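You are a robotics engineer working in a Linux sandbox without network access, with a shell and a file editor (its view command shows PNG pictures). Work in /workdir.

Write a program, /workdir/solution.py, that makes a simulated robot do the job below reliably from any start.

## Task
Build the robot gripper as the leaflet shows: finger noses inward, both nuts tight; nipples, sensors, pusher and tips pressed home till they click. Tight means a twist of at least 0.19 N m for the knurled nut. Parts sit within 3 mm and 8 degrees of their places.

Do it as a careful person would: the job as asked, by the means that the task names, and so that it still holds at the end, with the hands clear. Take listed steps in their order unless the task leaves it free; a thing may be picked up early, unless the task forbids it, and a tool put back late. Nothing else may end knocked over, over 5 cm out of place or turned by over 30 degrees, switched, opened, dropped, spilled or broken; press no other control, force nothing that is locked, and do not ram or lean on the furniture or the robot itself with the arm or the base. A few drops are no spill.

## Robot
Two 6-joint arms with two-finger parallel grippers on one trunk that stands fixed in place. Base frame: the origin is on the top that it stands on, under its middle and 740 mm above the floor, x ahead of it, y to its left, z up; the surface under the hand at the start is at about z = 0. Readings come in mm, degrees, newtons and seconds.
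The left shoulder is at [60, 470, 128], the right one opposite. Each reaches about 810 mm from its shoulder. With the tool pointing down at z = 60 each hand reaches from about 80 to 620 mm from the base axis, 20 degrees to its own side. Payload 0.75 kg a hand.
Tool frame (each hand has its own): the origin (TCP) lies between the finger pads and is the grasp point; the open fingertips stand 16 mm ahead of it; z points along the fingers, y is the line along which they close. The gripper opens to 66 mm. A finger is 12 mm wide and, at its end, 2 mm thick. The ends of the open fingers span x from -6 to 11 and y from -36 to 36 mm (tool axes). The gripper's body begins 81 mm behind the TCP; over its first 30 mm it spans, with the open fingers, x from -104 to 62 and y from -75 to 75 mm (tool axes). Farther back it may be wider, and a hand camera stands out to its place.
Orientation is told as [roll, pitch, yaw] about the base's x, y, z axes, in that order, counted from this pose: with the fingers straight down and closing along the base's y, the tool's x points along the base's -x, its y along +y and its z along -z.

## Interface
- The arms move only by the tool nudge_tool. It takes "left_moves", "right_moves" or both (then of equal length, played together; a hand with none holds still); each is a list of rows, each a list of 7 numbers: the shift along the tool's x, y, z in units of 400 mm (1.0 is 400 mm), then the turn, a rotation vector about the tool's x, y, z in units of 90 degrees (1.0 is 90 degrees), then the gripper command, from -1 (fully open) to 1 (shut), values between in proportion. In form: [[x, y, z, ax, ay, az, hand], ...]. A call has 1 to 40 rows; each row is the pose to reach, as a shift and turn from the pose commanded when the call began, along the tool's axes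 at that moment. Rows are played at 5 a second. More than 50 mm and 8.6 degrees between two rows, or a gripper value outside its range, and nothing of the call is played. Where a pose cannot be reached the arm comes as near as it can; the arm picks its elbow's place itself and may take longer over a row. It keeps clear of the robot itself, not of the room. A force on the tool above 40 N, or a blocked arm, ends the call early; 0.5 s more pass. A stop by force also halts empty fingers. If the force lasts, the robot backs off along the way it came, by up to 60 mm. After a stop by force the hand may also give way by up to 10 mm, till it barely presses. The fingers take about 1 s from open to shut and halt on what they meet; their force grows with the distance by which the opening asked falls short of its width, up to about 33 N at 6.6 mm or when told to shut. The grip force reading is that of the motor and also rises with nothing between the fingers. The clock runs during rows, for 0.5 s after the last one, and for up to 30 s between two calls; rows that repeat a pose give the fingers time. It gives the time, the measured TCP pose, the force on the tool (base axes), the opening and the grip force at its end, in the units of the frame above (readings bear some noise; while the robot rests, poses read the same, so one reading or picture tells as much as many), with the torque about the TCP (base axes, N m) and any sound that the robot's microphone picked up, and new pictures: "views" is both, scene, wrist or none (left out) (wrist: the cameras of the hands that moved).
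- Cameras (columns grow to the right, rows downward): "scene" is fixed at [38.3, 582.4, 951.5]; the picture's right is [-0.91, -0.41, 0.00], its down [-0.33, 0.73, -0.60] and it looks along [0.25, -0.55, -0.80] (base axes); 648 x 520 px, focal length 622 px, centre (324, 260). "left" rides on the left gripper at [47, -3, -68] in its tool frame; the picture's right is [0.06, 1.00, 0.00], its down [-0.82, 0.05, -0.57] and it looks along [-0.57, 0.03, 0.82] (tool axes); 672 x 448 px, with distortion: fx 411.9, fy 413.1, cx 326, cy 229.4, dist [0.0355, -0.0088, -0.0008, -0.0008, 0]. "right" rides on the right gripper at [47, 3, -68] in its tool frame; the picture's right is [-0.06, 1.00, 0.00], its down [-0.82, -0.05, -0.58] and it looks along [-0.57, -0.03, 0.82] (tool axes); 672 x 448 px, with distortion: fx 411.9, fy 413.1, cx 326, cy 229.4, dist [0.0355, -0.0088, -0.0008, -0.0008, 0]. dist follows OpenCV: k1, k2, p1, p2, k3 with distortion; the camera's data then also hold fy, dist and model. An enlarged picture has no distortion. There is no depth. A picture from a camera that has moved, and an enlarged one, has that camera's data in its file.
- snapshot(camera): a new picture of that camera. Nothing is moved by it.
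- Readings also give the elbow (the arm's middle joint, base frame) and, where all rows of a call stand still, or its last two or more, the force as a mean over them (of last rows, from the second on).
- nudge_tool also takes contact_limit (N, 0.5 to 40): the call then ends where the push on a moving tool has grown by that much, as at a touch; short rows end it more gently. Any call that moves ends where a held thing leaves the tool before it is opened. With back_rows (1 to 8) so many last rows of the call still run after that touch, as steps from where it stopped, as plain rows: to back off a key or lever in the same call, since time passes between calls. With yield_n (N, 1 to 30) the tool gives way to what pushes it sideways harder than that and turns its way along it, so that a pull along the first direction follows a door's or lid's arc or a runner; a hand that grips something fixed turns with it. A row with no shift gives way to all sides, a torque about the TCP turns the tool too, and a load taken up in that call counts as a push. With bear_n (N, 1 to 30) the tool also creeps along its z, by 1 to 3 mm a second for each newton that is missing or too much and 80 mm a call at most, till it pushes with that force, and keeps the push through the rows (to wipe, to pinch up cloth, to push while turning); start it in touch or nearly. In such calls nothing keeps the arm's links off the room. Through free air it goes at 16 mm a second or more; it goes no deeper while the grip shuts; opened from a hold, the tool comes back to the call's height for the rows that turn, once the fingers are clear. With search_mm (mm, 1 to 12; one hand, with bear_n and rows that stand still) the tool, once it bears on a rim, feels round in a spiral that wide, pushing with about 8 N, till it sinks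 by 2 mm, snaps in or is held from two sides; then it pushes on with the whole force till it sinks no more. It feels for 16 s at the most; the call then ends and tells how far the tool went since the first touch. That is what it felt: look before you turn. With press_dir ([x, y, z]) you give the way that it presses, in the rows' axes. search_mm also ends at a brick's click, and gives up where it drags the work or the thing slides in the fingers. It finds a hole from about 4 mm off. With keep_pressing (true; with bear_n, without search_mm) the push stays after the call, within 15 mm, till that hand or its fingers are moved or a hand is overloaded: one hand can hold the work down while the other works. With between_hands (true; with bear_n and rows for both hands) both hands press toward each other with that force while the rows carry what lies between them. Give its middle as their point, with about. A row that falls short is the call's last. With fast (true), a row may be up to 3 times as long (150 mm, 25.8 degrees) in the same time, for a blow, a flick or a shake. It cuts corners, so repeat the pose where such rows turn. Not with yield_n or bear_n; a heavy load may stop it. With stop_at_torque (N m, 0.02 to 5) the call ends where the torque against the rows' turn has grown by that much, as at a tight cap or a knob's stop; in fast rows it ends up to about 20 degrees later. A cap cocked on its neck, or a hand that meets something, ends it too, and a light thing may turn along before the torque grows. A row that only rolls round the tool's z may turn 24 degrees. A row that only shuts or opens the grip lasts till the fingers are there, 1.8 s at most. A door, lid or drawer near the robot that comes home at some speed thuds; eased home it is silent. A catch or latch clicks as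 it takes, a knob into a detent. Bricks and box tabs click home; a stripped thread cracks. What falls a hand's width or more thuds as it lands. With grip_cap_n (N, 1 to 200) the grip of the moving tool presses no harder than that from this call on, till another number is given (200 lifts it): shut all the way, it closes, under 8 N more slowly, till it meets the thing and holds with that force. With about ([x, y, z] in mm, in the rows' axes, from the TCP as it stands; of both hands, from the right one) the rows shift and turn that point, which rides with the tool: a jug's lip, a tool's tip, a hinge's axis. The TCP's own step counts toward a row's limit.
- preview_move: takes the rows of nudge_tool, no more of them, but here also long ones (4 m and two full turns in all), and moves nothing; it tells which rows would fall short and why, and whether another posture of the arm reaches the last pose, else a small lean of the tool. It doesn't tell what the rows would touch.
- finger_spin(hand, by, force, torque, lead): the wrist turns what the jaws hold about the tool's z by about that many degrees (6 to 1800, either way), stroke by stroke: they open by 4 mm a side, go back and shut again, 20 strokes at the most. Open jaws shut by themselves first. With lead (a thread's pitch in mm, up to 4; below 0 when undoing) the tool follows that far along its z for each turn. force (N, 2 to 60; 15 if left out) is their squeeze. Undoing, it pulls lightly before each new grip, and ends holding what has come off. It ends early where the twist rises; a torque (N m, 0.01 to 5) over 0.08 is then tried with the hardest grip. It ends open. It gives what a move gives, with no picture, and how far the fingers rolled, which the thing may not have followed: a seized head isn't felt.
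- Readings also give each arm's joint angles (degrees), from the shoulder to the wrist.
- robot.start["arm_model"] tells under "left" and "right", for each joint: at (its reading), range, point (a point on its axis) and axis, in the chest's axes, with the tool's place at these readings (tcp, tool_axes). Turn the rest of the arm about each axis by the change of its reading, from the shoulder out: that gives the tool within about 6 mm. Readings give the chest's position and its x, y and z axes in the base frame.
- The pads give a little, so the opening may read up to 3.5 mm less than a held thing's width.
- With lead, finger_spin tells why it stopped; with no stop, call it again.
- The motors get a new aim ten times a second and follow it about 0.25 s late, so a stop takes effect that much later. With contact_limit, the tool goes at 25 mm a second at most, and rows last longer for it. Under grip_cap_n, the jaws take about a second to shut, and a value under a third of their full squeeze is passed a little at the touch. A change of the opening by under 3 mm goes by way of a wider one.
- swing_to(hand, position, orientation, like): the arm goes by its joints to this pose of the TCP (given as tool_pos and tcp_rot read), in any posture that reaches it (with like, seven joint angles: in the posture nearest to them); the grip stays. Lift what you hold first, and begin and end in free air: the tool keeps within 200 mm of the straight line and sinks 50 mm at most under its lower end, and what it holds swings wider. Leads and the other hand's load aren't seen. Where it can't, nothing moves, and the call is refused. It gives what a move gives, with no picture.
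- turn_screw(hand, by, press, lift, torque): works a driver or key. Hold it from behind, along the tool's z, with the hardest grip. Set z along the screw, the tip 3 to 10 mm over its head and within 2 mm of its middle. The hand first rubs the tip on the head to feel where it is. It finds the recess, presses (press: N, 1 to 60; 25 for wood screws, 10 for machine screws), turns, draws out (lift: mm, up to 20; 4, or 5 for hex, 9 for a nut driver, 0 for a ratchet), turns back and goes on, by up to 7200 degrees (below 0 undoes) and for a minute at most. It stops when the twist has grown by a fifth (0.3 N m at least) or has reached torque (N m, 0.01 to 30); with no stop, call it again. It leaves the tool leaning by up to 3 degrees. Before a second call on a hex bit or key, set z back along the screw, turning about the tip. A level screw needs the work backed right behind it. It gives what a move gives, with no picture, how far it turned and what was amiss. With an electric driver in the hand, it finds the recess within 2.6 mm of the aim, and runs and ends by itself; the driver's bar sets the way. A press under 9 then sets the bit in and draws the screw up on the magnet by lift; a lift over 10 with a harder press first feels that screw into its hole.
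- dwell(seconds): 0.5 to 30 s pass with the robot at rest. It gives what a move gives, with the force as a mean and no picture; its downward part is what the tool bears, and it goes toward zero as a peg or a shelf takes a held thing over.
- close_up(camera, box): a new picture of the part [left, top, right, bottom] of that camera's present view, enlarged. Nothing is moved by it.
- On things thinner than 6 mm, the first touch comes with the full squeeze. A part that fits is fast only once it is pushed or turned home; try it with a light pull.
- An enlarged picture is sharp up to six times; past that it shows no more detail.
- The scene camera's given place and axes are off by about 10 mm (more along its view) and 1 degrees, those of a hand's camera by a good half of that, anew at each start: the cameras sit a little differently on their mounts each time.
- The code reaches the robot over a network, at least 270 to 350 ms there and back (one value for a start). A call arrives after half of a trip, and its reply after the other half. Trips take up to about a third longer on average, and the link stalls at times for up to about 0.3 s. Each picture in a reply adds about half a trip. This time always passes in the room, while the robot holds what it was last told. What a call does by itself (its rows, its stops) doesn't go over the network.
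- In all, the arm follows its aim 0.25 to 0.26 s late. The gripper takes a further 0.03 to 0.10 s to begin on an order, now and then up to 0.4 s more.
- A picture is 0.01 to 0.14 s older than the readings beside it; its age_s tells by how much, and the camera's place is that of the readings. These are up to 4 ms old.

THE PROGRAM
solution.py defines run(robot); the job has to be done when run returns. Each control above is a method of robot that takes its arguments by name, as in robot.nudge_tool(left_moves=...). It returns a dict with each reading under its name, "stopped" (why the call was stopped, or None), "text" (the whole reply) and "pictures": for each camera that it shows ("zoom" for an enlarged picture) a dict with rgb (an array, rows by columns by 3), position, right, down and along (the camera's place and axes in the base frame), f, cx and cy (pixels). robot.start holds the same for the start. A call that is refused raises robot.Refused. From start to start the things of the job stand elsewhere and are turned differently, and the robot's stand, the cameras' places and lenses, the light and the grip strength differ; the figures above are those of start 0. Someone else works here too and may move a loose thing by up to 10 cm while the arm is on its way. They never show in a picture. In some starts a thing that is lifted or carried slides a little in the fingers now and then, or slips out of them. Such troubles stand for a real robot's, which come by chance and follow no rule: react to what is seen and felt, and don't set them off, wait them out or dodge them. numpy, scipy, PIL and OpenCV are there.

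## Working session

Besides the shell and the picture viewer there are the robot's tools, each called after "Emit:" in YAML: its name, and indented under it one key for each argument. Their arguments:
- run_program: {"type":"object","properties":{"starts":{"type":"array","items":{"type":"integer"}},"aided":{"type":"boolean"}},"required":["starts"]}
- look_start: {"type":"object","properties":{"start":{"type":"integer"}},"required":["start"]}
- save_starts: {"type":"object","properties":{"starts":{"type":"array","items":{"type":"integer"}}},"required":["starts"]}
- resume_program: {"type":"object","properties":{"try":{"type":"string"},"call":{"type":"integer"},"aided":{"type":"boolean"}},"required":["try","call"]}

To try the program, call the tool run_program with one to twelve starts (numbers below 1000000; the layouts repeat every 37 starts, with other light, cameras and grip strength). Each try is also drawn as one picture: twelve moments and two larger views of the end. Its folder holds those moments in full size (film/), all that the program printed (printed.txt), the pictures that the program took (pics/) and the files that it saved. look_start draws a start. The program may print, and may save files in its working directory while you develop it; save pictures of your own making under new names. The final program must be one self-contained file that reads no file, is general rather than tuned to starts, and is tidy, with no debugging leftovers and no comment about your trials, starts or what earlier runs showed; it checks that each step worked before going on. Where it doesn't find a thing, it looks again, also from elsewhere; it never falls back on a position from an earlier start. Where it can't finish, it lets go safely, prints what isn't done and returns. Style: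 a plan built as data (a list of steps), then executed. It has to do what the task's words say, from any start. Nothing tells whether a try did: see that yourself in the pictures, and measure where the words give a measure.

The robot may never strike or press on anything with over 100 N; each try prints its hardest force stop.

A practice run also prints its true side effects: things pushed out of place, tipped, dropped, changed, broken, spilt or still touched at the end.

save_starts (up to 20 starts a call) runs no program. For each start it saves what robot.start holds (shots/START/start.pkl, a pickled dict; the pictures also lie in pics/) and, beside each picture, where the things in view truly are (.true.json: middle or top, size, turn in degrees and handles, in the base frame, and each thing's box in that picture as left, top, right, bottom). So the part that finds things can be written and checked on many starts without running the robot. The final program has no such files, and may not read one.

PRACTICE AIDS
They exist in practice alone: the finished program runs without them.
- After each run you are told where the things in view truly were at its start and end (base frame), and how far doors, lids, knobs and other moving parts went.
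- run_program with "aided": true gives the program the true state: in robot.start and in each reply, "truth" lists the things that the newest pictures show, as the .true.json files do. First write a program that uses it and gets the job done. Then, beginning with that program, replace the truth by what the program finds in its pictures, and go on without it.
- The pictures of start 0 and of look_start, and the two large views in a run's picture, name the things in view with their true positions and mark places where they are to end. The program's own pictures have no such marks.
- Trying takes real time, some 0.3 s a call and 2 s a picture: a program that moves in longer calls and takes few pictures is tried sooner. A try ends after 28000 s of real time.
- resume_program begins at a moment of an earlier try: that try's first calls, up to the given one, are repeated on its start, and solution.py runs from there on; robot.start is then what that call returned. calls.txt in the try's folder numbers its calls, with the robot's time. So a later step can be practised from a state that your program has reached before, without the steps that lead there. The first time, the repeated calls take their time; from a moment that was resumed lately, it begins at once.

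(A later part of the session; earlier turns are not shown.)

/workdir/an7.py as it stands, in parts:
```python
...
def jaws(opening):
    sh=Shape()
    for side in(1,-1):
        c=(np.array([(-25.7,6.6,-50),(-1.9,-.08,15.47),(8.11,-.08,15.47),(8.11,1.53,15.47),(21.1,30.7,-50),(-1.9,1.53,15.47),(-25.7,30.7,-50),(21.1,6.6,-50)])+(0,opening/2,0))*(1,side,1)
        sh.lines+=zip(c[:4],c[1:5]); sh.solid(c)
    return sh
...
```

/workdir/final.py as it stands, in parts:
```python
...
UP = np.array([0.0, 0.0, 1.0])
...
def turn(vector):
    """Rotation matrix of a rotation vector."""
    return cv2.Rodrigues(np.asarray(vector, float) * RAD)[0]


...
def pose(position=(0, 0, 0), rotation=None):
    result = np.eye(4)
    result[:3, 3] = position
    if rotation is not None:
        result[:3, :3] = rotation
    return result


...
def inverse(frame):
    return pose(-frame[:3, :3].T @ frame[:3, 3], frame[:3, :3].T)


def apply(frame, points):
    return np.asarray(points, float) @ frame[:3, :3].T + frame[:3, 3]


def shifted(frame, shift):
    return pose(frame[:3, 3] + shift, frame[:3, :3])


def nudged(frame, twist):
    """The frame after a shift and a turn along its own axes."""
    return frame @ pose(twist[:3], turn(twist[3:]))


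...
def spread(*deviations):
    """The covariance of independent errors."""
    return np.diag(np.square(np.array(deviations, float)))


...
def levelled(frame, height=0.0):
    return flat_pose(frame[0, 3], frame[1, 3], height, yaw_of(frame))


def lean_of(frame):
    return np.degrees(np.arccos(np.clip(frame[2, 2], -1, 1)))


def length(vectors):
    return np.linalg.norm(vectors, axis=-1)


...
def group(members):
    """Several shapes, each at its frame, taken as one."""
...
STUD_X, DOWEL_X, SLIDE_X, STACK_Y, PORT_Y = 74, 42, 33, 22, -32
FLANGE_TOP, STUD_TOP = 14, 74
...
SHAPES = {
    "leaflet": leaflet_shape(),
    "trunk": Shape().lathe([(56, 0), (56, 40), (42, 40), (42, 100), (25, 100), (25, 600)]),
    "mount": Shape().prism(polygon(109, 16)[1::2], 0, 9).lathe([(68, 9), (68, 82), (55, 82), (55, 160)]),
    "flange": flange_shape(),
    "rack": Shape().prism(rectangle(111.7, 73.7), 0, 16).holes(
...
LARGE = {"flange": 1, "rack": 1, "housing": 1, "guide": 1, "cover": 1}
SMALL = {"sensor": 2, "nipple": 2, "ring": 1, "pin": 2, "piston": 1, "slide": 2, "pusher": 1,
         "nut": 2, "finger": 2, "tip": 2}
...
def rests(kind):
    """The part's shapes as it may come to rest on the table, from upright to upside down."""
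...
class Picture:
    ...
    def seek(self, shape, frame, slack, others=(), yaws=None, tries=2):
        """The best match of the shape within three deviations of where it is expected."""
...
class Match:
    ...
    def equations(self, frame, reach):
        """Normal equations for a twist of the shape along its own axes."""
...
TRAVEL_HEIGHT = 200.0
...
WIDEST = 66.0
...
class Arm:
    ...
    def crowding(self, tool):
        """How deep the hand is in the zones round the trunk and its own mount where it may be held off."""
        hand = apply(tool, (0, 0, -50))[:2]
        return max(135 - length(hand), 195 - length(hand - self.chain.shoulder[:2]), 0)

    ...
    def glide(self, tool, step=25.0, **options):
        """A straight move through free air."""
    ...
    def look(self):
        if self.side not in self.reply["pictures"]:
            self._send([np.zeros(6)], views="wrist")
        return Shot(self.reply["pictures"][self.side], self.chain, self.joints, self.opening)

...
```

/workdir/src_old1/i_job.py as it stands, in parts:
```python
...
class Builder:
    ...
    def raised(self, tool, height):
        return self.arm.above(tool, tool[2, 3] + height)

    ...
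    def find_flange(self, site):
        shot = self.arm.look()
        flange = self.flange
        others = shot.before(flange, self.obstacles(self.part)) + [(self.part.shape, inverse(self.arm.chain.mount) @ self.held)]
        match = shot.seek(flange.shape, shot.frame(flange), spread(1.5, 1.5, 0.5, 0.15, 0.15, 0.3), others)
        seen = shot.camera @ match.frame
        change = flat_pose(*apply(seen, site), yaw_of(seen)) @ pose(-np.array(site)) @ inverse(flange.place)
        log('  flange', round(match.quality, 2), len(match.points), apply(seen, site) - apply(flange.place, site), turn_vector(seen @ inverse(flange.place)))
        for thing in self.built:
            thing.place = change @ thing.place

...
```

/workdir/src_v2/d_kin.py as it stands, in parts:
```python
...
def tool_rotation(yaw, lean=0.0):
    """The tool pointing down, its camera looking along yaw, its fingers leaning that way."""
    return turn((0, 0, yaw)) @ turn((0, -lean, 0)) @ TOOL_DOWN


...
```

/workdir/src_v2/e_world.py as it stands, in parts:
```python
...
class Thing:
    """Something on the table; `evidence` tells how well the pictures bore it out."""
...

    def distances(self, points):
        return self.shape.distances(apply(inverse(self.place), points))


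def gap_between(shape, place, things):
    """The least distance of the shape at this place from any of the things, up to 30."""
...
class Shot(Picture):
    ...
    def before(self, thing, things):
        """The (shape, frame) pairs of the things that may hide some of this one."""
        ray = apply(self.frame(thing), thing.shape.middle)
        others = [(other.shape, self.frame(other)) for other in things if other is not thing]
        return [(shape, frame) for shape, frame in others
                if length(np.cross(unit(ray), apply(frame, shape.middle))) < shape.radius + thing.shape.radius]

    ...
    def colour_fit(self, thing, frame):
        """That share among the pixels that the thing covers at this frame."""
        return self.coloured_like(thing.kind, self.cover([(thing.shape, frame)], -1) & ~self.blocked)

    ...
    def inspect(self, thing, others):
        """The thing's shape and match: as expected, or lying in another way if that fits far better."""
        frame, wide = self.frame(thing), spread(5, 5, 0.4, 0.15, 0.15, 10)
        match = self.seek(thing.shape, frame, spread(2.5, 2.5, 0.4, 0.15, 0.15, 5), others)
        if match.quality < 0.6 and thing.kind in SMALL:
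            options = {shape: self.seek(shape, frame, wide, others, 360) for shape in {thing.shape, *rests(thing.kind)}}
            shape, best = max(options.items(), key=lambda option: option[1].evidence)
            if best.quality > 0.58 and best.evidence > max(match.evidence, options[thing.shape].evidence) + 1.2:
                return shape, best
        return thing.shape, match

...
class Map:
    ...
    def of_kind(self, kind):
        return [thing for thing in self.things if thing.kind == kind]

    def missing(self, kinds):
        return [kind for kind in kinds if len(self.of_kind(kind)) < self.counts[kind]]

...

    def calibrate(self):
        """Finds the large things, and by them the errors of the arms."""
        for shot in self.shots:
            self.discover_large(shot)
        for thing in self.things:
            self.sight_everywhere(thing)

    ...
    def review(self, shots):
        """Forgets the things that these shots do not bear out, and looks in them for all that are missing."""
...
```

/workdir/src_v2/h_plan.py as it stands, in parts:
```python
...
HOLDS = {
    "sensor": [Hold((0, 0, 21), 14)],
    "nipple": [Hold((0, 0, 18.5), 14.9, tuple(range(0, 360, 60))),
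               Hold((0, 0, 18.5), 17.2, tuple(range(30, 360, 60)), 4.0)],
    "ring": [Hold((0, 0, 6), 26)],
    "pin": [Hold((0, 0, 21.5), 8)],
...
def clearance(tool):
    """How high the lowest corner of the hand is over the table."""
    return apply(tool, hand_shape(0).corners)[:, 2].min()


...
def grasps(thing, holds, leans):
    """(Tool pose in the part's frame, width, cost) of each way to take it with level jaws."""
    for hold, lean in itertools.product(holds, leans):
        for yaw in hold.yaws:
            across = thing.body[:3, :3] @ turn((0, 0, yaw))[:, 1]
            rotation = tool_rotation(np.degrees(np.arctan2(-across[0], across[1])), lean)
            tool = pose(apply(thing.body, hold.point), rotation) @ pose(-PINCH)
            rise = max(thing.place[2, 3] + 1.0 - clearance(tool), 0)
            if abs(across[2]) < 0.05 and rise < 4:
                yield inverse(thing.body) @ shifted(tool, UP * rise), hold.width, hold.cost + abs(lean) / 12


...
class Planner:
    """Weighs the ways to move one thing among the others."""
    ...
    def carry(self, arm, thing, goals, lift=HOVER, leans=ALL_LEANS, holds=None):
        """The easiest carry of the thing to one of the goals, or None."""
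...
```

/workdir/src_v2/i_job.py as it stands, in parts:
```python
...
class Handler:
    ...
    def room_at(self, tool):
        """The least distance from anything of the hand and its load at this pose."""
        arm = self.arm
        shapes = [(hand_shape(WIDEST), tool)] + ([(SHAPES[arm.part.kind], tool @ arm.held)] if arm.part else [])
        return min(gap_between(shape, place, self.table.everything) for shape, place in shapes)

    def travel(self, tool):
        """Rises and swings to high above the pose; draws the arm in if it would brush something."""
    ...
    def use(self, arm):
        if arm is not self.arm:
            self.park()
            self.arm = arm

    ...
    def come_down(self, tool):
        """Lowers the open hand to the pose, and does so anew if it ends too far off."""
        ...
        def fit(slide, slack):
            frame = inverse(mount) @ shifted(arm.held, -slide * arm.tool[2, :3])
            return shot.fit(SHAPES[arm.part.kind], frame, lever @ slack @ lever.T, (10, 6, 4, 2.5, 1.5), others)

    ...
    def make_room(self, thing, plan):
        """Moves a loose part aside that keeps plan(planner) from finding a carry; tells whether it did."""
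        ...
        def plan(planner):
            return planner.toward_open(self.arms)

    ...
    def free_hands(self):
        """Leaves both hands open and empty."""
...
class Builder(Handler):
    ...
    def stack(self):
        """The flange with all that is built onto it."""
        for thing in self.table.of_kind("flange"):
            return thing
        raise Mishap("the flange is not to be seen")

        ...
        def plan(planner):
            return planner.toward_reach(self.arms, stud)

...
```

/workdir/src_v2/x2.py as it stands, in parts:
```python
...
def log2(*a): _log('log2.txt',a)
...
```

```bash
cd /workdir && sed -n 1,330p src/i_job.py
```

```text
# ---------------------------------------------------------------- handling parts

class Handler:
    """Takes, carries and sets down parts, with one arm at a time, and keeps the map up to date."""

    def __init__(self, arms, table):
        self.arms, self.table = arms, table
        self.arm = arms[0]
        self.vain_searches = 0

    def in_view(self):
        """All that a picture may show: the things of the map and the held part."""
        arm = self.arm
        return self.table.everything + ([Thing(arm.part.kind, arm.body)] if arm.part else [])

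    def aloft(self, tool):
        return self.arm.raised(tool, TRAVEL_HEIGHT - tool[2, 3])

    def room_at(self, tool):
        """The least distance from anything of the hand and its load at this pose."""
        arm = self.arm
        shapes = [(hand_shape(WIDEST), tool)] + ([(SHAPES[arm.part.kind], tool @ arm.held)] if arm.part else [])
        return min(gap_between(shape, place, self.table.everything) for shape, place in shapes)

    def travel(self, tool):
        """Rises and swings to high above the pose; draws the arm in if it would brush something."""
        arm = self.arm
        if arm.tool[2, 3] < TRAVEL_HEIGHT - 20:
            arm.glide(self.aloft(arm.tool), 35)
        goal = self.aloft(tool)
        way = np.linspace(arm.joints, arm.chain.readings_for(goal), 12)
        rooms = [self.room_at(arm.chain.true_tool(joints)) for joints in way]
        if min(rooms) < min(15, rooms[0], rooms[-1]):
            log('    detour', np.round(rooms))
            for joints in way[0], way[-1]:
                arm.swing(arm.polar(290, -arm.sign * joints[0]))
        arm.swing(goal)

    def park(self):
        self.travel(self.arm.polar(*PARKED))

    def use(self, arm):
        if arm is not self.arm:
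            self.park()
            self.arm = arm

    def look_round(self, spot, kinds):
        """Looks the table over, near the spot first, till no part of these kinds is missing."""
        def rank(view):
            arm, tool = view
            camera = tool @ arm.chain.mount
            middle = camera[:2, 3] - camera[:2, 2] * camera[2, 3] / camera[2, 2]
            return length(middle - spot) // 130, arm is not self.arm, length(middle - spot)

        views = sorted(((arm, arm.polar(*view)) for arm in self.arms if not arm.part for view in SURVEY), key=rank)
        for first in range(0, len(views), 4):
            shots = []
            for arm, tool in views[first:first + 4]:
                self.use(arm)
                arm.asked = WIDEST
                self.travel(tool)
                shots.append(arm.look())
            self.table.review(shots)
            log(N(), '   looked round', self.table.missing(self.table.counts), [(t.kind, t.spot.round(), round(lean_of(t.body))) for kind in kinds for t in self.table.of_kind(kind)])
            if not self.table.missing(kinds):
                return
        self.vain_searches += 1
        self.table.struck.clear()

    def locate(self, thing):
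        """Finds the thing from close by; it is struck from the map if it is not there."""
        shot, expected = self.arm.look(), thing.shape
        thing.shape, match = shot.inspect(thing, shot.before(thing, self.in_view()))
        log(N(), '  seen', thing.kind, round(match.quality, 2), round(match.weakest, 2), len(match.points), twist_between(thing.place, shot.camera @ match.frame))
        if match.quality < 0.4 or thing.kind in LARGE and match.weakest < 0.58:
            self.table.strike(thing)
            raise Mishap(f"the {thing.kind} is not where it was")
        thing.place = levelled(shot.camera @ match.frame, thing.place[2, 3])
        thing.shape = shot.way_up(thing, match.frame)
        if thing.shape is not expected:
            raise Mishap(f"the {thing.kind} is another way up")

    def come_down(self, tool):
        """Lowers the open hand to the pose, and does so anew if it ends too far off."""
        arm = self.arm
        for attempt in range(3):
            if attempt:
                arm.glide(arm.raised(tool, 25))
            arm.glide(shifted(tool, UP * 6), 12)
            arm.steer(tool, PINCH)
            st(arm, 'at part', tool)
            if abs(arm.miss(tool, PINCH)).max() < 2 + attempt:
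                return
        raise Mishap("the hand does not get there")

    def pinch(self, thing, carry):
        self.use(carry.arm)
        arm = self.arm
        self.travel(thing.body @ carry.grasp)
        arm.asked = carry.width + 14
        arm.glide(arm.raised(thing.body @ carry.grasp, HOVER), views="wrist")
        self.table.failed_grasps.append(thing.body @ carry.grasp)
        self.locate(thing)
        self.come_down(thing.body @ carry.grasp)
        arm.set_jaws(0, grip_cap_n=6 if thing.kind == "ring" else 200)
        st(arm, 'shut', thing.body @ carry.grasp)
        if abs(arm.opening + 1 - carry.width) > 4:
            raise Mishap(f"the fingers missed the {thing.kind}")
        self.table.failed_grasps.pop()

    def grip(self, thing, carry):
        self.pinch(thing, carry)
        arm = self.arm
        self.table.things.remove(thing)
        arm.part, arm.gripped = thing, arm.opening
        arm.held = inverse(arm.tool) @ thing.body
        arm.held[1, 3] -= apply(arm.held @ carry.grasp, PINCH)[1]

    def pick(self, thing, carry):
        """Grips and lifts the thing; puts it straight back if it does not come up as it stood."""
        self.grip(thing, carry)
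        arm, tool = self.arm, self.arm.tool
        arm.load = WEIGHTS.get(thing.kind, 0.0)
        arm.glide(arm.raised(tool, HOVER), 12, views="wrist")
        if self.check_hold(arm.look()) < 0.35:
            self.come_down(tool)
            self.let_go()
            raise Mishap(f"the {thing.kind} hangs askew")

    def check_hold(self, shot):
        """Finds how the part sits in the fingers, where it may have slid; tells how sure that is."""
        arm, mount = self.arm, self.arm.chain.mount
        lever = retell(pose(-PINCH) @ arm.held)
        others = [(SHAPES["flange"], shot.frame(thing)) for thing in self.table.of_kind("flange")]

        def fit(slide, slack):
            frame = inverse(mount) @ shifted(arm.held, -slide * arm.tool[2, :3])
            return shot.fit(SHAPES[arm.part.kind], frame, lever @ slack @ lever.T, (10, 6, 4, 2.5, 1.5), others)

        match = fit(0, spread(1, 0.4, 0.5, 1, 2, 1))
        slid = max((fit(slide, spread(2, 0.4, 1.5, 1, 5, 2)) for slide in (-6, -3, 0, 3, 6, 9)),
                   key=lambda option: option.evidence)
        log(N(), '  held', round(match.quality, 2), len(match.points), twist_between(arm.held, mount @ match.frame), *(['SLID', round(slid.quality, 2), len(slid.points), twist_between(arm.held, mount @ slid.frame)] if slid.quality > match.quality + 0.05 else []))
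        if slid.quality > match.quality + max(0.08, 1 - len(match.points) / 30):
            match = slid
        arm.held = mount @ match.frame
        return match.quality

    def let_go(self, push=0.0):
        """Opens as wide as there is room, and lifts the hand off."""
        arm = self.arm
        arm.relax(push)
        roomy = gap_between(hand_shape(round(arm.opening) + 17), arm.tool, self.table.everything) > 3
        arm.part = None
        arm.set_jaws(arm.opening + (17 if roomy else 9))
        st(arm, 'open')
        arm.glide(arm.raised(arm.tool, HOVER), 12, views="wrist")

    def set_down(self, goal):
        arm = self.arm
        self.travel(goal.body @ inverse(arm.held))
        arm.glide(arm.raised(goal.body @ inverse(arm.held), HOVER), views="wrist")
        self.check_hold(arm.look())
        tool = goal.body @ inverse(arm.held)
        tool = shifted(tool, UP * max(-clearance(tool), 0))
        arm.glide(shifted(tool, UP * 5), 10)
        for _ in range(3):
            if arm.miss(tool, PINCH)[2] < -0.7:
                arm.steer(shifted(tool, -UP), PINCH, free=0.3)
                st(arm, 'on table', tool)
        if arm.miss(tool, PINCH)[2] < -6:
            self.table.things.append(replace(goal, kind="obstacle"))
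            raise Mishap(f"something lies where the {goal.kind} was to stand")
        self.table.things.append(goal)
        self.let_go()
        if goal.shape not in rests(goal.kind):
            goal.shape = SHAPES[goal.kind]
        self.locate(goal)

    def put_away(self):
        """Sets the held part down on a bare spot, as it stood or lay before."""
        arm, part = self.arm, self.arm.part
        planner, grasp = Planner(self.table, part), inverse(arm.held)

        def cost(goal):
            strain = planner.strain(arm, goal.body @ grasp, round(arm.opening) + 9)
            return min(strain, 50 - arm.margin(goal.body @ grasp)) + length(goal.spot - part.spot) / 200

        self.set_down(min((goal for spot in [part.spot, *planner.free_spots(arm, arm)]
                           for stop in planner.turned(spot, part.shape, 15, 5) for goal in alike(stop)), key=cost))

    def make_room(self, thing, plan):
        """Moves a loose part aside that keeps plan(planner) from finding a carry; tells whether it did."""
        loose = [other for other in self.table.things if other.kind in HOLDS and other is not thing]
        carry = plan(Planner(self.table, thing, ignored=loose))
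        claims = carry.claims(thing) if carry else []
        gaps = {other: gap_between(other.shape, other.place, claims) for other in loose}
        for other in sorted(loose, key=gaps.get):
            aside = gaps[other] < 20 and Planner(self.table, other, claims=claims).aside(self.arms)
            if aside:
                log('##', N(), 'ASIDE', other.kind, other.spot.round(), aside.arm.side, aside.goal.spot)
                self.pick(other, aside)
                self.set_down(aside.goal)
                return True
        return False

    def drag(self, thing, carry, follow):
        """Draws the thing over the table; follow(shift) is its place once the fingers have gone so far."""
        self.pinch(thing, carry)
        start = self.arm.tool
        self.arm.glide(carry.goal.place @ carry.grasp, 5)
        st(self.arm, 'dragged', carry.goal.place @ carry.grasp)
        thing.place = follow(-self.arm.miss(start, PINCH) * (1, 1, 0))
        self.let_go()
        self.locate(thing)

    def draw_out(self, plate):
        """Drags a hemmed-in plate into the open, or makes room for that; tells whether it did."""
        def plan(planner):
            return planner.toward_open(self.arms)

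        carry = plan(Planner(self.table, plate))
        if not carry:
            return self.make_room(plate, plan)
        log('##', N(), 'DRAW OUT', plate.kind, carry.arm.side, twist_between(plate.place, carry.goal.place), carry.cost, 'lean', round(180 - lean_of(plate.body @ carry.grasp)), carry.grasp[:3, 3], carry.grasp[:3, 0])
        self.drag(plate, carry, lambda shift: shifted(plate.place, shift))
        return True

    def free_hands(self):
        """Leaves both hands open and empty."""
        for arm in self.arms:
            if arm.part:
                self.use(arm)
                self.put_away()
            elif not arm.asked:
                arm.set_jaws(arm.opening + 10)

    def recover(self, kind):
        """After a mishap: frees the hands, and finds the flange and the parts of this kind anew."""
        spot = self.arm.tool[:2, 3]
        if self.table.missing(["flange"]) and any(arm.part for arm in self.arms):
            self.look_round(spot, ["flange"])
        self.free_hands()
        self.look_round(spot, [kind, "flange"])

    def withdraw(self):
        """Sets down what is still held, and takes the hands clear."""
        for _ in range(3):
            try:
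                self.free_hands()
                return self.park()
            except TROUBLES as mishap:
                print(f"withdraw: {mishap}")


# ---------------------------------------------------------------- building

TIGHT = 0.19  # N m
FREE_RUN = 5.7 * 360  # how far a nut on its six turns of thread is sure to run freely
FAINT, PLAIN = 0.35, 0.62  # shares of a seated part's edges that a picture has to bear out


@dataclass(frozen=True)
class Step:
    """What to do, with which part, and its seat (x, y, z, yaw) on the flange.

    The part goes `depth` deep into or onto its `base`, and may have to click there.
    """
    action: str
    kind: str
    seat: tuple
    depth: float = 0.0
    base: str = "flange"
    clicks: bool = False


class Builder(Handler):
    """Puts the parts onto the flange."""

    def __init__(self, arms, table):
        super().__init__(arms, table)
        self.seat = self.target = None
        self.done, self.turned = set(), Counter()

    @property
    def stack(self):
        """The flange with all that is built onto it."""
        for thing in self.table.of_kind("flange"):
            return thing
        raise Mishap("the flange is not to be seen")

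    def rebuild(self, step, seat):
        """Notes that the step's part sits at this pose on the flange or, given None, is not there."""
        before = self.table.built.members
        members = [(shape, frame) for shape, frame in before
                   if shape is not SHAPES[step.kind] or length(frame[:2, 3] - step.seat[:2]) > 1]
        if seat is None:
            self.done -= {other for other in self.done if (other.kind, other.seat[0]) == (step.kind, step.seat[0])}
        else:
            members.append((SHAPES[step.kind], seat))
        self.table.counts[step.kind] -= len(members) - len(before)
        self.stack.shape = self.table.built = group(members)

    def see_stack(self, shot):
        """The pose of the flange as this shot shows it."""
        stack = self.stack
        match = shot.seek(stack.shape, shot.frame(stack), spread(2, 2, 0.5, 0.15, 0.15, 0.6),
                          shot.before(stack, self.in_view()))
        log(N(), '  stack', round(match.quality, 2), round(match.weakest, 2), len(match.points), twist_between(stack.place, shot.camera @ match.frame))
        if len(match.points) < 50:
            return None
        if match.quality < 0.4 or match.weakest < 0.28:
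            self.table.things.remove(stack)
            raise Mishap("the flange is not where it was")
        stack.place = levelled(shot.camera @ match.frame)
        return shot.camera @ match.frame

    def member(self, shot, seen, kind, spot):
        """The pose on the flange of the built part nearest to the spot, and all that may hide it."""
        members, frame = self.table.built.members, inverse(shot.camera) @ seen
        place = min((place for shape, place in members if shape is SHAPES[kind]),
                    key=lambda place: length(place[:3, 3] - spot))
        others = [(shape, frame @ other) for shape, other in members if other is not place]
        return place, others + shot.before(self.stack, self.in_view())

    def see_base(self, shot, seen, step, seat):
        """The seat as the play of the part that bears it has shifted it."""
        base, others = self.member(shot, seen, step.base, seat[:3, 3])
```

```bash
cd /workdir && sed -n 331,660p src/i_job.py
```

```text
        frame, rock = inverse(shot.camera) @ seen, 40 / SHAPES[step.base].radius
        match = shot.seek(SHAPES[step.base], frame @ base, spread(1, 1, 0.2, rock, rock, rock), others)
        log(N(), '  base', round(match.quality, 2), len(match.points), twist_between(frame @ base, match.frame))
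        if len(match.points) < 30 or match.quality < 0.55:
            return self.seat
        return inverse(frame) @ match.frame @ inverse(base) @ seat

    def see_seated(self, step, proof=FAINT):
        """How high over its seat the picture shows the step's part; it is struck off if it is not there."""
        shot, shape = self.arm.look(), SHAPES[step.kind]
        seen = self.see_stack(shot)
        seen = self.stack.place if seen is None else seen
        place, others = self.member(shot, seen, step.kind, step.seat[:3])
        self.target = seen @ levelled(place, step.seat[2])
        frame = inverse(shot.camera) @ self.target
        match = max((shot.fit(shape, frame @ pose(UP * height), spread(0.3, 0.3, 1.5, 0.3, 0.3, 2), others=others)
                     for height in (0, 3, 6)), key=lambda option: option.quality)
        if step.base != "flange":
            in_play = shot.seek(shape, frame, spread(1.2, 1.2, 0.7, 1, 1, 3), others)
            log(N(), '    play', round(match.quality, 2), round(twist_between(frame, match.frame)[2], 1), round(in_play.quality, 2))
            match = in_play if in_play.quality > match.quality - 0.1 else match
        log(N(), '  seated', step.kind, round(match.quality, 2), len(match.points), twist_between(frame, match.frame))
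        doubtful = match.quality < proof and len(match.points) > 30
        if doubtful and shot.seek(shape, match.frame, spread(1.5, 1.5, 2, 0.5, 0.5, 3), others).quality < PLAIN:
            self.rebuild(step, None)
            raise Mishap(f"the {step.kind} is not in its place")
        return twist_between(frame, match.frame)[2]

    def aim(self, step, seat):
        """Finds the held part and its seat in one picture."""
        shot = self.arm.look()
        self.check_hold(shot)
        seen = self.see_stack(shot)
        if seen is not None:
            if step.base != "flange":
                self.seat = self.see_base(shot, seen, step, seat)
            entry = seen @ self.seat @ pose(UP * step.depth)
            self.target = levelled(entry, entry[2, 3] - step.depth)

    def tool_at(self, height):
        """The tool's pose with the held part so high over its seat."""
        return shifted(self.target, UP * height) @ inverse(self.arm.held)

    @property
    def offset(self):
        return self.arm.body[:3, 3] - self.target[:3, 3]

    def vantage(self):
        """A pose near the seat from which the camera sees the stack past a large held part."""
        arm, shot, stack = self.arm, self.arm.look(), self.stack
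        load = [(SHAPES[arm.part.kind], inverse(arm.chain.mount) @ arm.held)]

        def merit(tool):
            if arm.margin(tool) < 0 or self.room_at(tool) < 15:
                return 0
            return len(shot.outline(stack.shape, inverse(tool @ arm.chain.mount) @ stack.place, load)[0])

        return max((self.aloft(self.tool_at(0) @ pose((back, aside, 0)))
                    for back in (0, 60, 120) for aside in (0, -70, 70)), key=merit)

    def sink(self, step):
        """Lowers the lined-up part into its seat, feeling for the way; tells whether it is nearly home."""
        arm, point = self.arm, self.arm.held[:3, 3]
        for level, free in ((7, 0.6), (3, 0.4), (-4, 0)):
            arm.steer(self.tool_at(step.depth + level), point, free=free)
            st(arm, 'level %d' % level, self.tool_at(step.depth + level))
        if self.offset[2] > step.depth - 1 and length(self.offset[:2]) > 2:
            arm.steer(self.tool_at(step.depth + 2), point, free=0)
            st(arm, 'recentred', self.tool_at(step.depth + 2))
        for attempt in range(3):
            entered = max(step.depth - self.offset[2], 0)
            if entered < 2.5 and (entered > 1 or not attempt):
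                arm.steer(self.tool_at(step.depth - entered - 1), point, rub=3.5, push=2, free=0)
                st(arm, 'rubbed', self.tool_at(step.depth))
        while 2.5 < self.offset[2] < step.depth - 2.5:
            before = self.offset[2]
            arm.steer(self.tool_at(max(before - 12, 0)), point, push=1, free=0)
            st(arm, 'down', self.tool_at(0))
            if self.offset[2] > max(before - 3, 2.5):
                arm.steer(self.tool_at(self.offset[2] - 2), point, rub=2.5, push=4, free=0)
                st(arm, 'rubbed', self.tool_at(0))
                if self.offset[2] > before - 3:
                    break
        return self.offset[2] < min(step.depth - 2.5, 7) and length(self.offset[:2]) < 6

    def press_home(self, step):
        """Presses ever harder till the part clicks or, if it is not to click, is down; tells whether it is."""
        arm = self.arm
        for push in (8, 14, 20) if step.clicks else (3, 7):
            if arm.clicked:
                break
            arm.press(push, views="wrist")
            st(arm, 'pressed %d' % push, self.tool_at(0))
            self.check_hold(arm.look())
            if self.offset[2] < -7 and step.base == "finger":
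                bases = [other for other in self.done if other.kind == step.base]
                self.rebuild(min(bases, key=lambda base: abs(base.seat[0] - step.seat[0])), None)
                raise Mishap(f"the {step.base} has come off")
            if not step.clicks and self.offset[2] < 2:
                return True
        return arm.clicked

    def leave_seated(self, step, seat):
        """Lets go of the part; the step counts as done until a check says otherwise."""
        self.rebuild(step, seat)
        self.done.add(step)
        self.let_go(1.5 if step.clicks else 0.0)

    def press_again(self, step, seat):
        """Takes a new hold of a part that stands loose in its seat, and presses it home."""
        thing = Thing(step.kind, self.stack.place @ seat)
        self.rebuild(step, None)
        self.table.things.append(thing)
        planner = Planner(self.table, thing)
        carry = cheapest(planner.carry(arm, thing, [thing], HOVER, SLIGHT_LEANS) for arm in self.arms)
        if not carry:
            raise Mishap(f"the {step.kind} cannot be reached")
        carry.arm.heard = ""
        self.grip(thing, carry)
        self.press_home(step)
        self.leave_seated(step, seat)

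    def bring_home(self, step, seat):
        """Lines the held part up over its seat and presses it in; lifts it and aims anew if it sticks."""
        arm = self.arm
        for attempt in range(5):
            arm.heard = ""
            for height in (60, 12):
                arm.glide(arm.raised(self.tool_at(0), step.depth + height), views="wrist")
                self.aim(step, seat)
            save('m', self)
            if self.sink(step) and (self.press_home(step) or attempt > 0 and step.kind in SMALL):
                log('   SEATED', attempt, self.offset)
                return
            log('   NOT SEATED', self.offset)
            arm.glide(arm.raised(arm.tool, step.depth + 12 - self.offset[2]), 8)
        raise Mishap(f"the {step.kind} does not go in")

    def insert(self, step, goal):
        """Puts the held part in; one that slips over its seat counts only if it is plainly seen there."""
        arm = self.arm
        self.seat = seat = inverse(self.stack.place) @ goal.place
        self.target = goal.place
        if step.kind in LARGE:
            self.travel(self.vantage())
            self.aim(step, seat)
        self.travel(self.tool_at(0))
        width, proof = arm.opening, FAINT
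        try:
            self.bring_home(step, seat)
        except Mishap as mishap:
            if arm.part:
                raise
            print(f"{step.action} {step.kind}: {mishap}")
            log('!! over the seat', N(), mishap, self.offset)
            arm.set_jaws(width)
            proof = PLAIN
        self.leave_seated(step, seat)
        height = self.see_seated(step, proof)
        if step.clicks and not arm.clicked:
            log('   PRESS AGAIN', arm.heard)
            self.press_again(step, seat)
        if not (self.arm.clicked if step.clicks else height < 2.5):
            log('   LOOSE', height)
            self.rebuild(step, None)
            self.table.things.append(Thing(step.kind, shifted(self.stack.place @ seat, UP * max(height, 0))))

    def draw_in(self, step):
        """Drags the flange by the stud at this seat, if no hand could turn a nut there."""
        stack, stud = self.stack, np.array(step.seat[:3], float)

        def plan(planner):
            return planner.toward_reach(self.arms, stud)

        far = min(length((apply(stack.place, stud) - arm.chain.shoulder)[:2]) for arm in self.arms) > EASY_REACH
        carry = far and plan(Planner(self.table, stack))
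        if carry:
            log('##', N(), 'DRAG', carry.arm.side, twist_between(stack.place, carry.goal.place), carry.cost, 'lean', round(180 - lean_of(stack.body @ carry.grasp)))
            self.drag(stack, carry, lambda shift: dragged(stack, stud, shift).place)
        elif not (far and self.make_room(stack, plan)):
            self.done.add(step)

    def mount(self, step):
        """Moves a part one stage on: upright, into reach, or into its seat."""
        seats = alike(Thing(step.kind, self.stack.place @ flat_pose(*step.seat)))
        things = sorted(self.table.of_kind(step.kind),
                        key=lambda thing: lean_of(thing.body) + length(thing.spot - seats[0].spot) / 100)

        def plan(planner):
            if planner.thing.shape is SHAPES[step.kind]:
                return planner.toward_seat(self.arms, seats, step.depth + 12)
            return planner.toward_upright(self.arms)

        for thing in things:
            carry = plan(Planner(self.table, thing))
            if carry:
                log('##', N(), step.kind, round(lean_of(thing.body)), thing.spot.round(), carry.arm.side, 'direct' if carry.goal in seats else carry.goal.spot, 'cost', round(carry.cost, 1), 'lean', round(180 - lean_of(thing.body @ carry.grasp)), 'joints', carry.arm.chain.joints(thing.body @ carry.grasp).round(), carry.arm.chain.joints(carry.goal.body @ carry.grasp).round())
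                self.pick(thing, carry)
                return self.insert(step, carry.goal) if carry.goal in seats else self.set_down(carry.goal)
        if not any(self.make_room(thing, plan) or thing.kind in LARGE and self.draw_out(thing) for thing in things):
            for thing in things:
                self.table.strike(thing)
            raise Mishap(f"no {step.kind} is there to be taken")

    def grip_nut(self, step):
        """Takes a new grip on the nut; tells how high the nut still is."""
        arm, height = self.arm, self.see_seated(step)
        self.rebuild(step, shifted(flat_pose(*step.seat), UP * height))
        tool = pose(self.target[:3, 3] + UP * (height + 26), tool_rotation(yaw_of(arm.tool[:3, :3] @ TOOL_DOWN)))
        tool = tool @ pose((-1.5, 0, 0))
        log('    miss', arm.miss(tool, PINCH))
        if length(arm.miss(tool, PINCH) * (1, 1, 0.5)) > 2:
            arm.glide(arm.raised(tool, 25))
            self.come_down(tool)
        arm.set_jaws(0, grip_cap_n=200)
        if abs(arm.opening - 24.5) > 3:
            raise Mishap("the fingers missed the nut")
        return height

    def free_rolls(self, arm, spot):
        """The widest run of tool poses over the spot through which the hand can roll freely."""
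        bearing = np.degrees(np.arctan2(*(spot - arm.chain.shoulder)[1::-1]))
        tools = [pose(spot, tool_rotation(bearing - roll)) for roll in range(-140, 141, 10)]
        runs = itertools.groupby(tools, lambda tool: not arm.is_held_off(tool)
                                 and gap_between(hand_shape(40), tool, self.table.fixtures) > 12)
        return max((list(run) for free, run in runs if free), key=len, default=[])

    def wring(self, high, idle):
        """Turns the held nut on in short steps, till the fingers walk off it; yields its twist at each."""
        arm, peak, start, firm = self.arm, 0.0, None, 0
        while arm.joints[5] < high - 10 and firm < 3:
            if peak < 0.09:
                start = arm.tool
            elif length(arm.miss(start, PINCH * UP)[:2]) > 3.5:
                return
            arm.roll(15 if peak < 0.09 else 4, 2)
            peak = max(peak, arm.twist - idle)
            firm += arm.twist - idle > 1.5 * TIGHT
            yield arm.twist - idle

    def tighten(self, step):
        """Runs the nut down in long strokes, then turns it in short steps till the twist is high."""
        spot = apply(self.stack.place, step.seat[:3]) + UP * 28
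        self.use(min(self.arms, key=lambda arm: length(spot - arm.chain.shoulder)))
        arm, tools = self.arm, self.free_rolls(self.arm, spot)
        if len(tools) < 5:
            raise Mishap("there is no room to turn the nut")
        low, high = (arm.chain.readings_for(tool)[5] for tool in (tools[0], tools[-1]))
        log('##', N(), 'tighten', arm.side, low, high, arm.chain.joints(tools[0]).round())
        self.travel(tools[0])
        arm.asked = 40
        arm.glide(arm.raised(tools[0], HOVER))
        frictions, idle, rises, slips = [], [0.1], [0.0] * 3, 0
        for _ in range(int(3500 / (high - low)) + 5):
            arm.set_jaws(40)
            arm.roll(low - arm.joints[5], views="wrist")
            frictions.append(abs(arm.twist))
            height = self.grip_nut(step)
            run = min(height * 360, FREE_RUN - self.turned[step], high - arm.joints[5])
            self.turned[step] += high - arm.joints[5]
            if run > 15 and not slips:
                arm.roll(run, 2)
                idle.append(arm.twist)
                st(arm, 'ran %d %.2f' % (run, arm.twist))
            stroke = list(self.wring(high, np.median(idle)))
            log(N(), '  wrung', np.round(np.array(stroke) * 100).astype(int))
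            rises = sorted(rises + stroke)
            slips += max(stroke, default=0) > TIGHT
            if rises[-3] > 1.5 * TIGHT or slips == 5:
                break
        log('   TIGHT', np.round(rises[-4:], 2), round(np.median(idle), 2), slips, arm.reply[arm.side + '_finger_force'])
        twist = rises[-3] + np.median(idle) - np.median(frictions)
        print(f"tighten nut: twist of {twist:.2f} N m")
        self.let_go()
        if twist > 1.2 * TIGHT and self.see_seated(step) < 2.5:
            self.done.add(step)


PLAN = [
    Step("draw_in", "flange", (-STUD_X, STACK_Y, 25, 0)),
    Step("draw_in", "flange", (STUD_X, STACK_Y, 25, 0)),
    Step("mount", "sensor", (-63, PORT_Y, 4, 0), 10, clicks=True),
    Step("mount", "sensor", (63, PORT_Y, 4, 0), 10, clicks=True),
    Step("mount", "nipple", (-21, PORT_Y, 4, 30), 10, clicks=True),
    Step("mount", "nipple", (21, PORT_Y, 4, 30), 10, clicks=True),
    Step("mount", "ring", (0, STACK_Y, 14, 0), 8),
    Step("mount", "pin", (-DOWEL_X, STACK_Y, 3, 0), 11),
    Step("mount", "pin", (DOWEL_X, STACK_Y, 3, 0), 11),
    Step("mount", "housing", (0, STACK_Y, 14, 0), 60),
    Step("mount", "piston", (0, STACK_Y, 24, 0), 14, "housing"),
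    Step("mount", "guide", (0, STACK_Y, 38, 0), 36),
    Step("mount", "slide", (-SLIDE_X, STACK_Y, 42, 0), 10, "guide"),
    Step("mount", "slide", (SLIDE_X, STACK_Y, 42, 0), 10, "guide"),
    Step("mount", "cover", (0, STACK_Y, 52, 0), 26),
    Step("mount", "pusher", (0, STACK_Y, 64, 0), 8, "piston", clicks=True),
    Step("mount", "nut", (-STUD_X, STACK_Y, 67, 0), 7),
    Step("tighten", "nut", (-STUD_X, STACK_Y, 61, 0)),
    Step("mount", "nut", (STUD_X, STACK_Y, 67, 0), 7),
    Step("tighten", "nut", (STUD_X, STACK_Y, 61, 0)),
    Step("mount", "finger", (-SLIDE_X, STACK_Y, 62, 0), 16, "slide"),
    Step("mount", "finger", (SLIDE_X, STACK_Y, 62, 180), 16, "slide"),
    Step("mount", "tip", (FINGER_PIN_X - SLIDE_X, STACK_Y, 102, 0), 8, "finger", clicks=True),
    Step("mount", "tip", (SLIDE_X - FINGER_PIN_X, STACK_Y, 102, 0), 8, "finger", clicks=True),
]


def carry_out(builder, plan):
    """Works at the first step that is not done, and looks round after each mishap."""
    tries, troubled = Counter(), False
    while step := next((step for step in plan if step not in builder.done), None):
        tries[step] += 1
        if tries[step] > 14 or builder.vain_searches > 3:
            return
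        begin(builder, step, tries[step])
        try:
            if troubled:
                builder.recover(step.kind)
                troubled = False
            getattr(builder, step.action)(step)
            truth_of(step) if step in builder.done else 0
        except TROUBLES as mishap:
            log('!!', N(), mishap, builder.arm.tool[:3, 3], builder.arm.reply["clock"])
            save('e', builder)
            print(f"{step.action} {step.kind}: {mishap}")
            troubled = True
```

```bash
cd /workdir && grep -n "def tool_rotation" -A6 src/d_kin.py && cat full.py final_run.py && python3 - <<'E'
def sub(f,a,b):
    s=open(f).read(); assert s.count(a)==1,(f,a,s.count(a)); open(f,'w').write(s.replace(a,b))
sub('src/e_world.py','''    def distances(self, points):
        return self.shape.distances(apply(inverse(self.place), points))
''','''    @property
    def askew(self):
        """Whether it lies at some slant on another thing."""
        return self.place[2, 2] < 1 - 1e-9

    def distances(self, points):
        return self.shape.distances(apply(inverse(self.place), points))
''')
sub('src/e_world.py','''        frame, wide = self.frame(thing), spread(5, 5, 0.4, 0.15, 0.15, 10)
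''','''        frame, wide = self.frame(thing), spread(5, 5, 0.4, 0.15, 0.15, 10)
        if thing.askew:
            return thing.shape, self.seek(thing.shape, frame, spread(2, 2, 1, 1.5, 1.5, 3), others)
''')
sub('src/e_world.py','''    def calibrate(self):
''','''    def fit_in_all(self, shots, thing):
        """Fits the thing, at any height and slant, to all shots at once; tells whether they bear it out."""
        views = [(shot, shot.before(thing, self.everything)) for shot in shots]
        for reach in (14, 10, 7, 5, 3, 2)[2 * (thing.kind in SMALL):]:
            matches = [shot.match(thing.shape, shot.frame(thing), reach, others) for shot, others in views]
            for _ in range(3):
                terms = [match.equations(match.picture.frame(thing), reach) for match in matches]
                stiffness, pull = map(sum, zip(*terms))
                thing.place = nudged(thing.place, np.linalg.solve(stiffness + 0.02 * np.eye(6), pull))
        matches = [shot.fit(thing.shape, shot.frame(thing), self.slack(shot, thing), (2, 1.5), others)
                   for shot, others in views]
        matches = [match for match in matches if len(match.points) > 12]
        thing.evidence = sum(match.evidence for match in matches) / len(shots)
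        scores = [(match.quality, match.picture.colour_fit(thing, match.frame)) for match in matches]
        log2('    fallen?', thing.kind, apply(thing.place, thing.shape.middle).round(), round(lean_of(thing.place)), round(lean_of(thing.body)), round(thing.evidence, 1), len(scores), np.mean(scores, 0))
        return len(scores) > 2 and (np.mean(scores, 0) > (0.6, 0.35)).all()

    def discover_fallen(self, shots, stack, kind):
        """Looks for a part of this kind that lies on the flange or leans against it."""
        top = max(frame[2, 3] + shape.solids[0][:, 2].max()
                  for shape, frame in stack.shape.members if shape.radius > 60)
        if kind in LARGE:
            forms = [(SHAPES[kind], (roll, pitch, 0)) for pitch in (0, 20) for roll in range(-2 * pitch, 41, 20)]
            spots, slack = [(x, 0, top) for x in (-70, 0, 70)], spread(22, 22, 15, 12, 12, 10)
        else:
            forms = [(shape, (0, 0, 0)) for shape in rests(kind)]
            spots = [(x, y, z) for x in (-69, -23, 23, 69) for y, z in ((STACK_Y, top), (-25, FLANGE_TOP))]
            slack = spread(9, 9, 2, 6, 6, 10)
        guesses = []
        for shot, spot, (shape, slant) in itertools.product(shots[::3], spots, forms):
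            tilt = pose(rotation=turn(slant))
            match = shot.seek(group([(SHAPES[kind], tilt @ shape.rest)]), shot.frame(stack) @ pose(spot), slack,
                              yaws=360, tries=3)
            thing = Thing(kind, shot.camera @ match.frame @ tilt, shape, match.evidence)
            if kind in LARGE or gap_between(shape, thing.place, [stack]) > -6:
                guesses.append(thing)
        guesses.sort(key=lambda thing: -thing.evidence)
        found = [thing for thing in guesses[:16] if self.fit_in_all(shots, thing)
                 and (kind in LARGE or stack.distances(apply(thing.place, [thing.shape.centre_of_mass]))[0] > 1)]
        if found:
            self.things.append(max(found, key=lambda thing: thing.evidence))
        return bool(found)

    def calibrate(self):
''')
sub('src/h_plan.py','''    """(Tool pose in the part's frame, width, cost) of each way to take it with level jaws."""
''','''    """(Tool pose in the part's frame, width, cost) of each way to take it with the jaws level to what it lies on."""
    thing, margin = replace(thing, place=levelled(thing.place)), 2.5 if thing.askew else 1.0
''')
sub('src/h_plan.py','''rise = max(thing.place[2, 3] + 1.0 - clearance(tool), 0)''','''rise = max(margin - clearance(tool), 0)''')
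sub('src/i_job.py','''    def locate(self, thing):
''','''    def look_over(self, stack, kind):
        """Looks from several sides for a part that has fallen onto the flange, and may hide it."""
        shots, hidden = [], self.table.missing(["flange"])
        arms = sorted(self.arms, key=lambda arm: length(stack.spot - arm.chain.shoulder[:2]))
        for arm, yaw in itertools.product(arms, range(0, 360, 45)):
            tool = pose(UP * TRAVEL_HEIGHT, tool_rotation(yaw, -25))
            eye, ahead = apply(tool @ arm.chain.mount, [(0, 0, 0), (0, -0.22, 1)])
            tool[:2, 3] = stack.spot - (eye + (ahead - eye) * (40 - eye[2]) / (ahead - eye)[2])[:2]
            if len(shots) < 6 and arm.margin(tool) > 2 and not arm.crowding(tool) and self.room_at(tool) > 20:
                shots.append(self.look_from(arm, tool))
        self.table.things += [stack] * len(hidden)
        if not self.table.discover_fallen(shots, stack, kind) and hidden:
            self.table.things.remove(stack)
        log(N(), '   looked over', len(shots), hidden, [(t.kind, apply(t.place, t.shape.middle).round(1), round(lean_of(t.place)), round(lean_of(t.body)), round(t.evidence, 1)) for t in self.table.of_kind(kind)])

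    def locate(self, thing):
''')
sub('src/i_job.py','''            shots = []
            for arm, tool in views[first:first + 4]:
                self.use(arm)
                arm.asked = WIDEST
                self.travel(tool)
                shots.append(arm.look())
            self.table.review(shots)
''','''            self.table.review([self.look_from(*view) for view in views[first:first + 4]])
''')
sub('src/i_job.py','''    def look_round(self, spot, kinds):
''','''    def look_from(self, arm, tool):
        self.use(arm)
        arm.asked = WIDEST
        self.travel(tool)
        return arm.look()

    def look_round(self, spot, kinds):
''')
sub('src/i_job.py','''        thing.place = levelled(shot.camera @ match.frame, thing.place[2, 3])
''','''        seen = shot.camera @ match.frame
        thing.place = seen if thing.askew else levelled(seen, thing.place[2, 3])
''')
sub('src/i_job.py','''    def come_down(self, tool):
        """Lowers the open hand to the pose, and does so anew if it ends too far off."""
        arm = self.arm
        for attempt in range(3):
            if attempt:
                arm.glide(arm.raised(tool, 25))
            arm.glide(shifted(tool, UP * 6), 12)
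''','''    def come_down(self, tool, side=UP):
        """Lowers the open hand to the pose from that side, and does so anew if it ends too far off."""
        arm = self.arm
        for attempt in range(3):
            if attempt or side[2] < 0.99:
                arm.glide(arm.raised(shifted(tool, 25 * (side - UP)), 25))
            arm.glide(shifted(tool, side * 6), 12)
''')
sub('src/i_job.py','''        self.come_down(thing.body @ carry.grasp)
''','''        self.come_down(thing.body @ carry.grasp, thing.place[:3, 2])
''')
sub('src/i_job.py','''        self.free_hands()
        self.look_round(spot, [kind, "flange"])
''','''        self.free_hands()
        stacks = self.table.of_kind("flange")
        self.look_round(spot, [kind, "flange"])
        stacks = self.table.of_kind("flange") or stacks
        if stacks and kind in HOLDS and self.table.missing([kind]):
            self.look_over(stacks[0], kind)
''')
sub('src/i_job.py','''        carry = plan(Planner(self.table, plate))
        if not carry:
            return self.make_room(plate, plan)
''','''        carry = not plate.askew and plan(Planner(self.table, plate))
        if not carry:
            return not plate.askew and self.make_room(plate, plan)
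''')
E
ls runs/072_start600/pics | sort -n | head -80 | grep png | tr '\n' ' '; cat runs/072_start600/pics/394_left.json; ls shots | tr '\n' ' '; nproc
```

```text
14:def tool_rotation(yaw, lean=0.0):
15-    """The tool pointing down, its camera looking along yaw, its fingers leaning that way."""
16-    return turn((0, 0, yaw)) @ turn((0, -lean, 0)) @ TOOL_DOWN
17-
18-
19-class Chain:
20-    """The six joints of one arm."""
def run(robot):
    go(fresh(robot))


def run(robot):
    arms = [Arm(robot, "left"), Arm(robot, "right")]
    try:
        builder = Builder(arms, survey(robot, arms))
    except TROUBLES as mishap:
        print(f"Nothing is done; the table could not be looked over: {mishap}")
        return
    carry_out(builder, PLAN)
    builder.withdraw()
    undone = [f"{step.action} {step.kind}" for step in PLAN if step not in builder.done]
    print("Not done: " + ", ".join(undone) if undone else "The gripper is built.")
000_left.png 000_right.png 000_scene.png 003_scene.png 004_left.png 006_left.png 009_left.png 011_left.png 014_left.png 016_left.png 019_left.png 021_left.png 024_left.png 026_left.png 029_left.png 031_left.png 034_left.png 036_left.png 039_left.png 041_right.png 044_right.png 046_right.png 049_right.png 051_right.png 054_right.png 057_right.png 059_right.png 062_right.png 064_right.png 067_right.png 070_right.png 072_right.png 075_right.png 077_right.png 082_left.png 090_left.png 094_left.png 095_left.png 101_left.png 104_left.png {"position": [273.4, 141.9, 314.2], "right": [0.4026, 0.9144, 0.0418], "down": [0.859, -0.3933, 0.3277], "along": [0.3161, -0.096, -0.9438], "f": 411.9, "cx": 326.0, "cy": 229.4, "fy": 413.1, "dist": [0.0355, -0.0088, -0.0008, -0.0008, 0], "model": "radial", "age_s": 0.133}0 1 10 11 12 13 14 15 16 17 18 19 2 23 24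 25 3 3700 3701 3702 3703 3704 3705 3706 3707 3708 3709 3710 3711 3712 3713 3714 3715 3716 3717 3718 3719 3720 3721 3722 3723 3724 3725 3726 3737 3738 3739 3740 3741 3742 3743 3744 3745 3746 3747 3748 3749 3750 3751 3752 3753 3754 3755 3756 3757 3758 3759 3760 3761 3762 3763 3774 3775 3776 3777 3778 3779 3780 3781 3782 3783 3784 3785 3786 3787 3788 3789 3790 3791 3792 3793 3794 3795 3796 3797 3798 3799 4 5 6 7 8 9 2
```

Emit:
save_starts:
  starts: [600]

```text
shots/600: start.pkl, pics/000_scene.true.json, pics/000_right.true.json, pics/000_left.true.json
```

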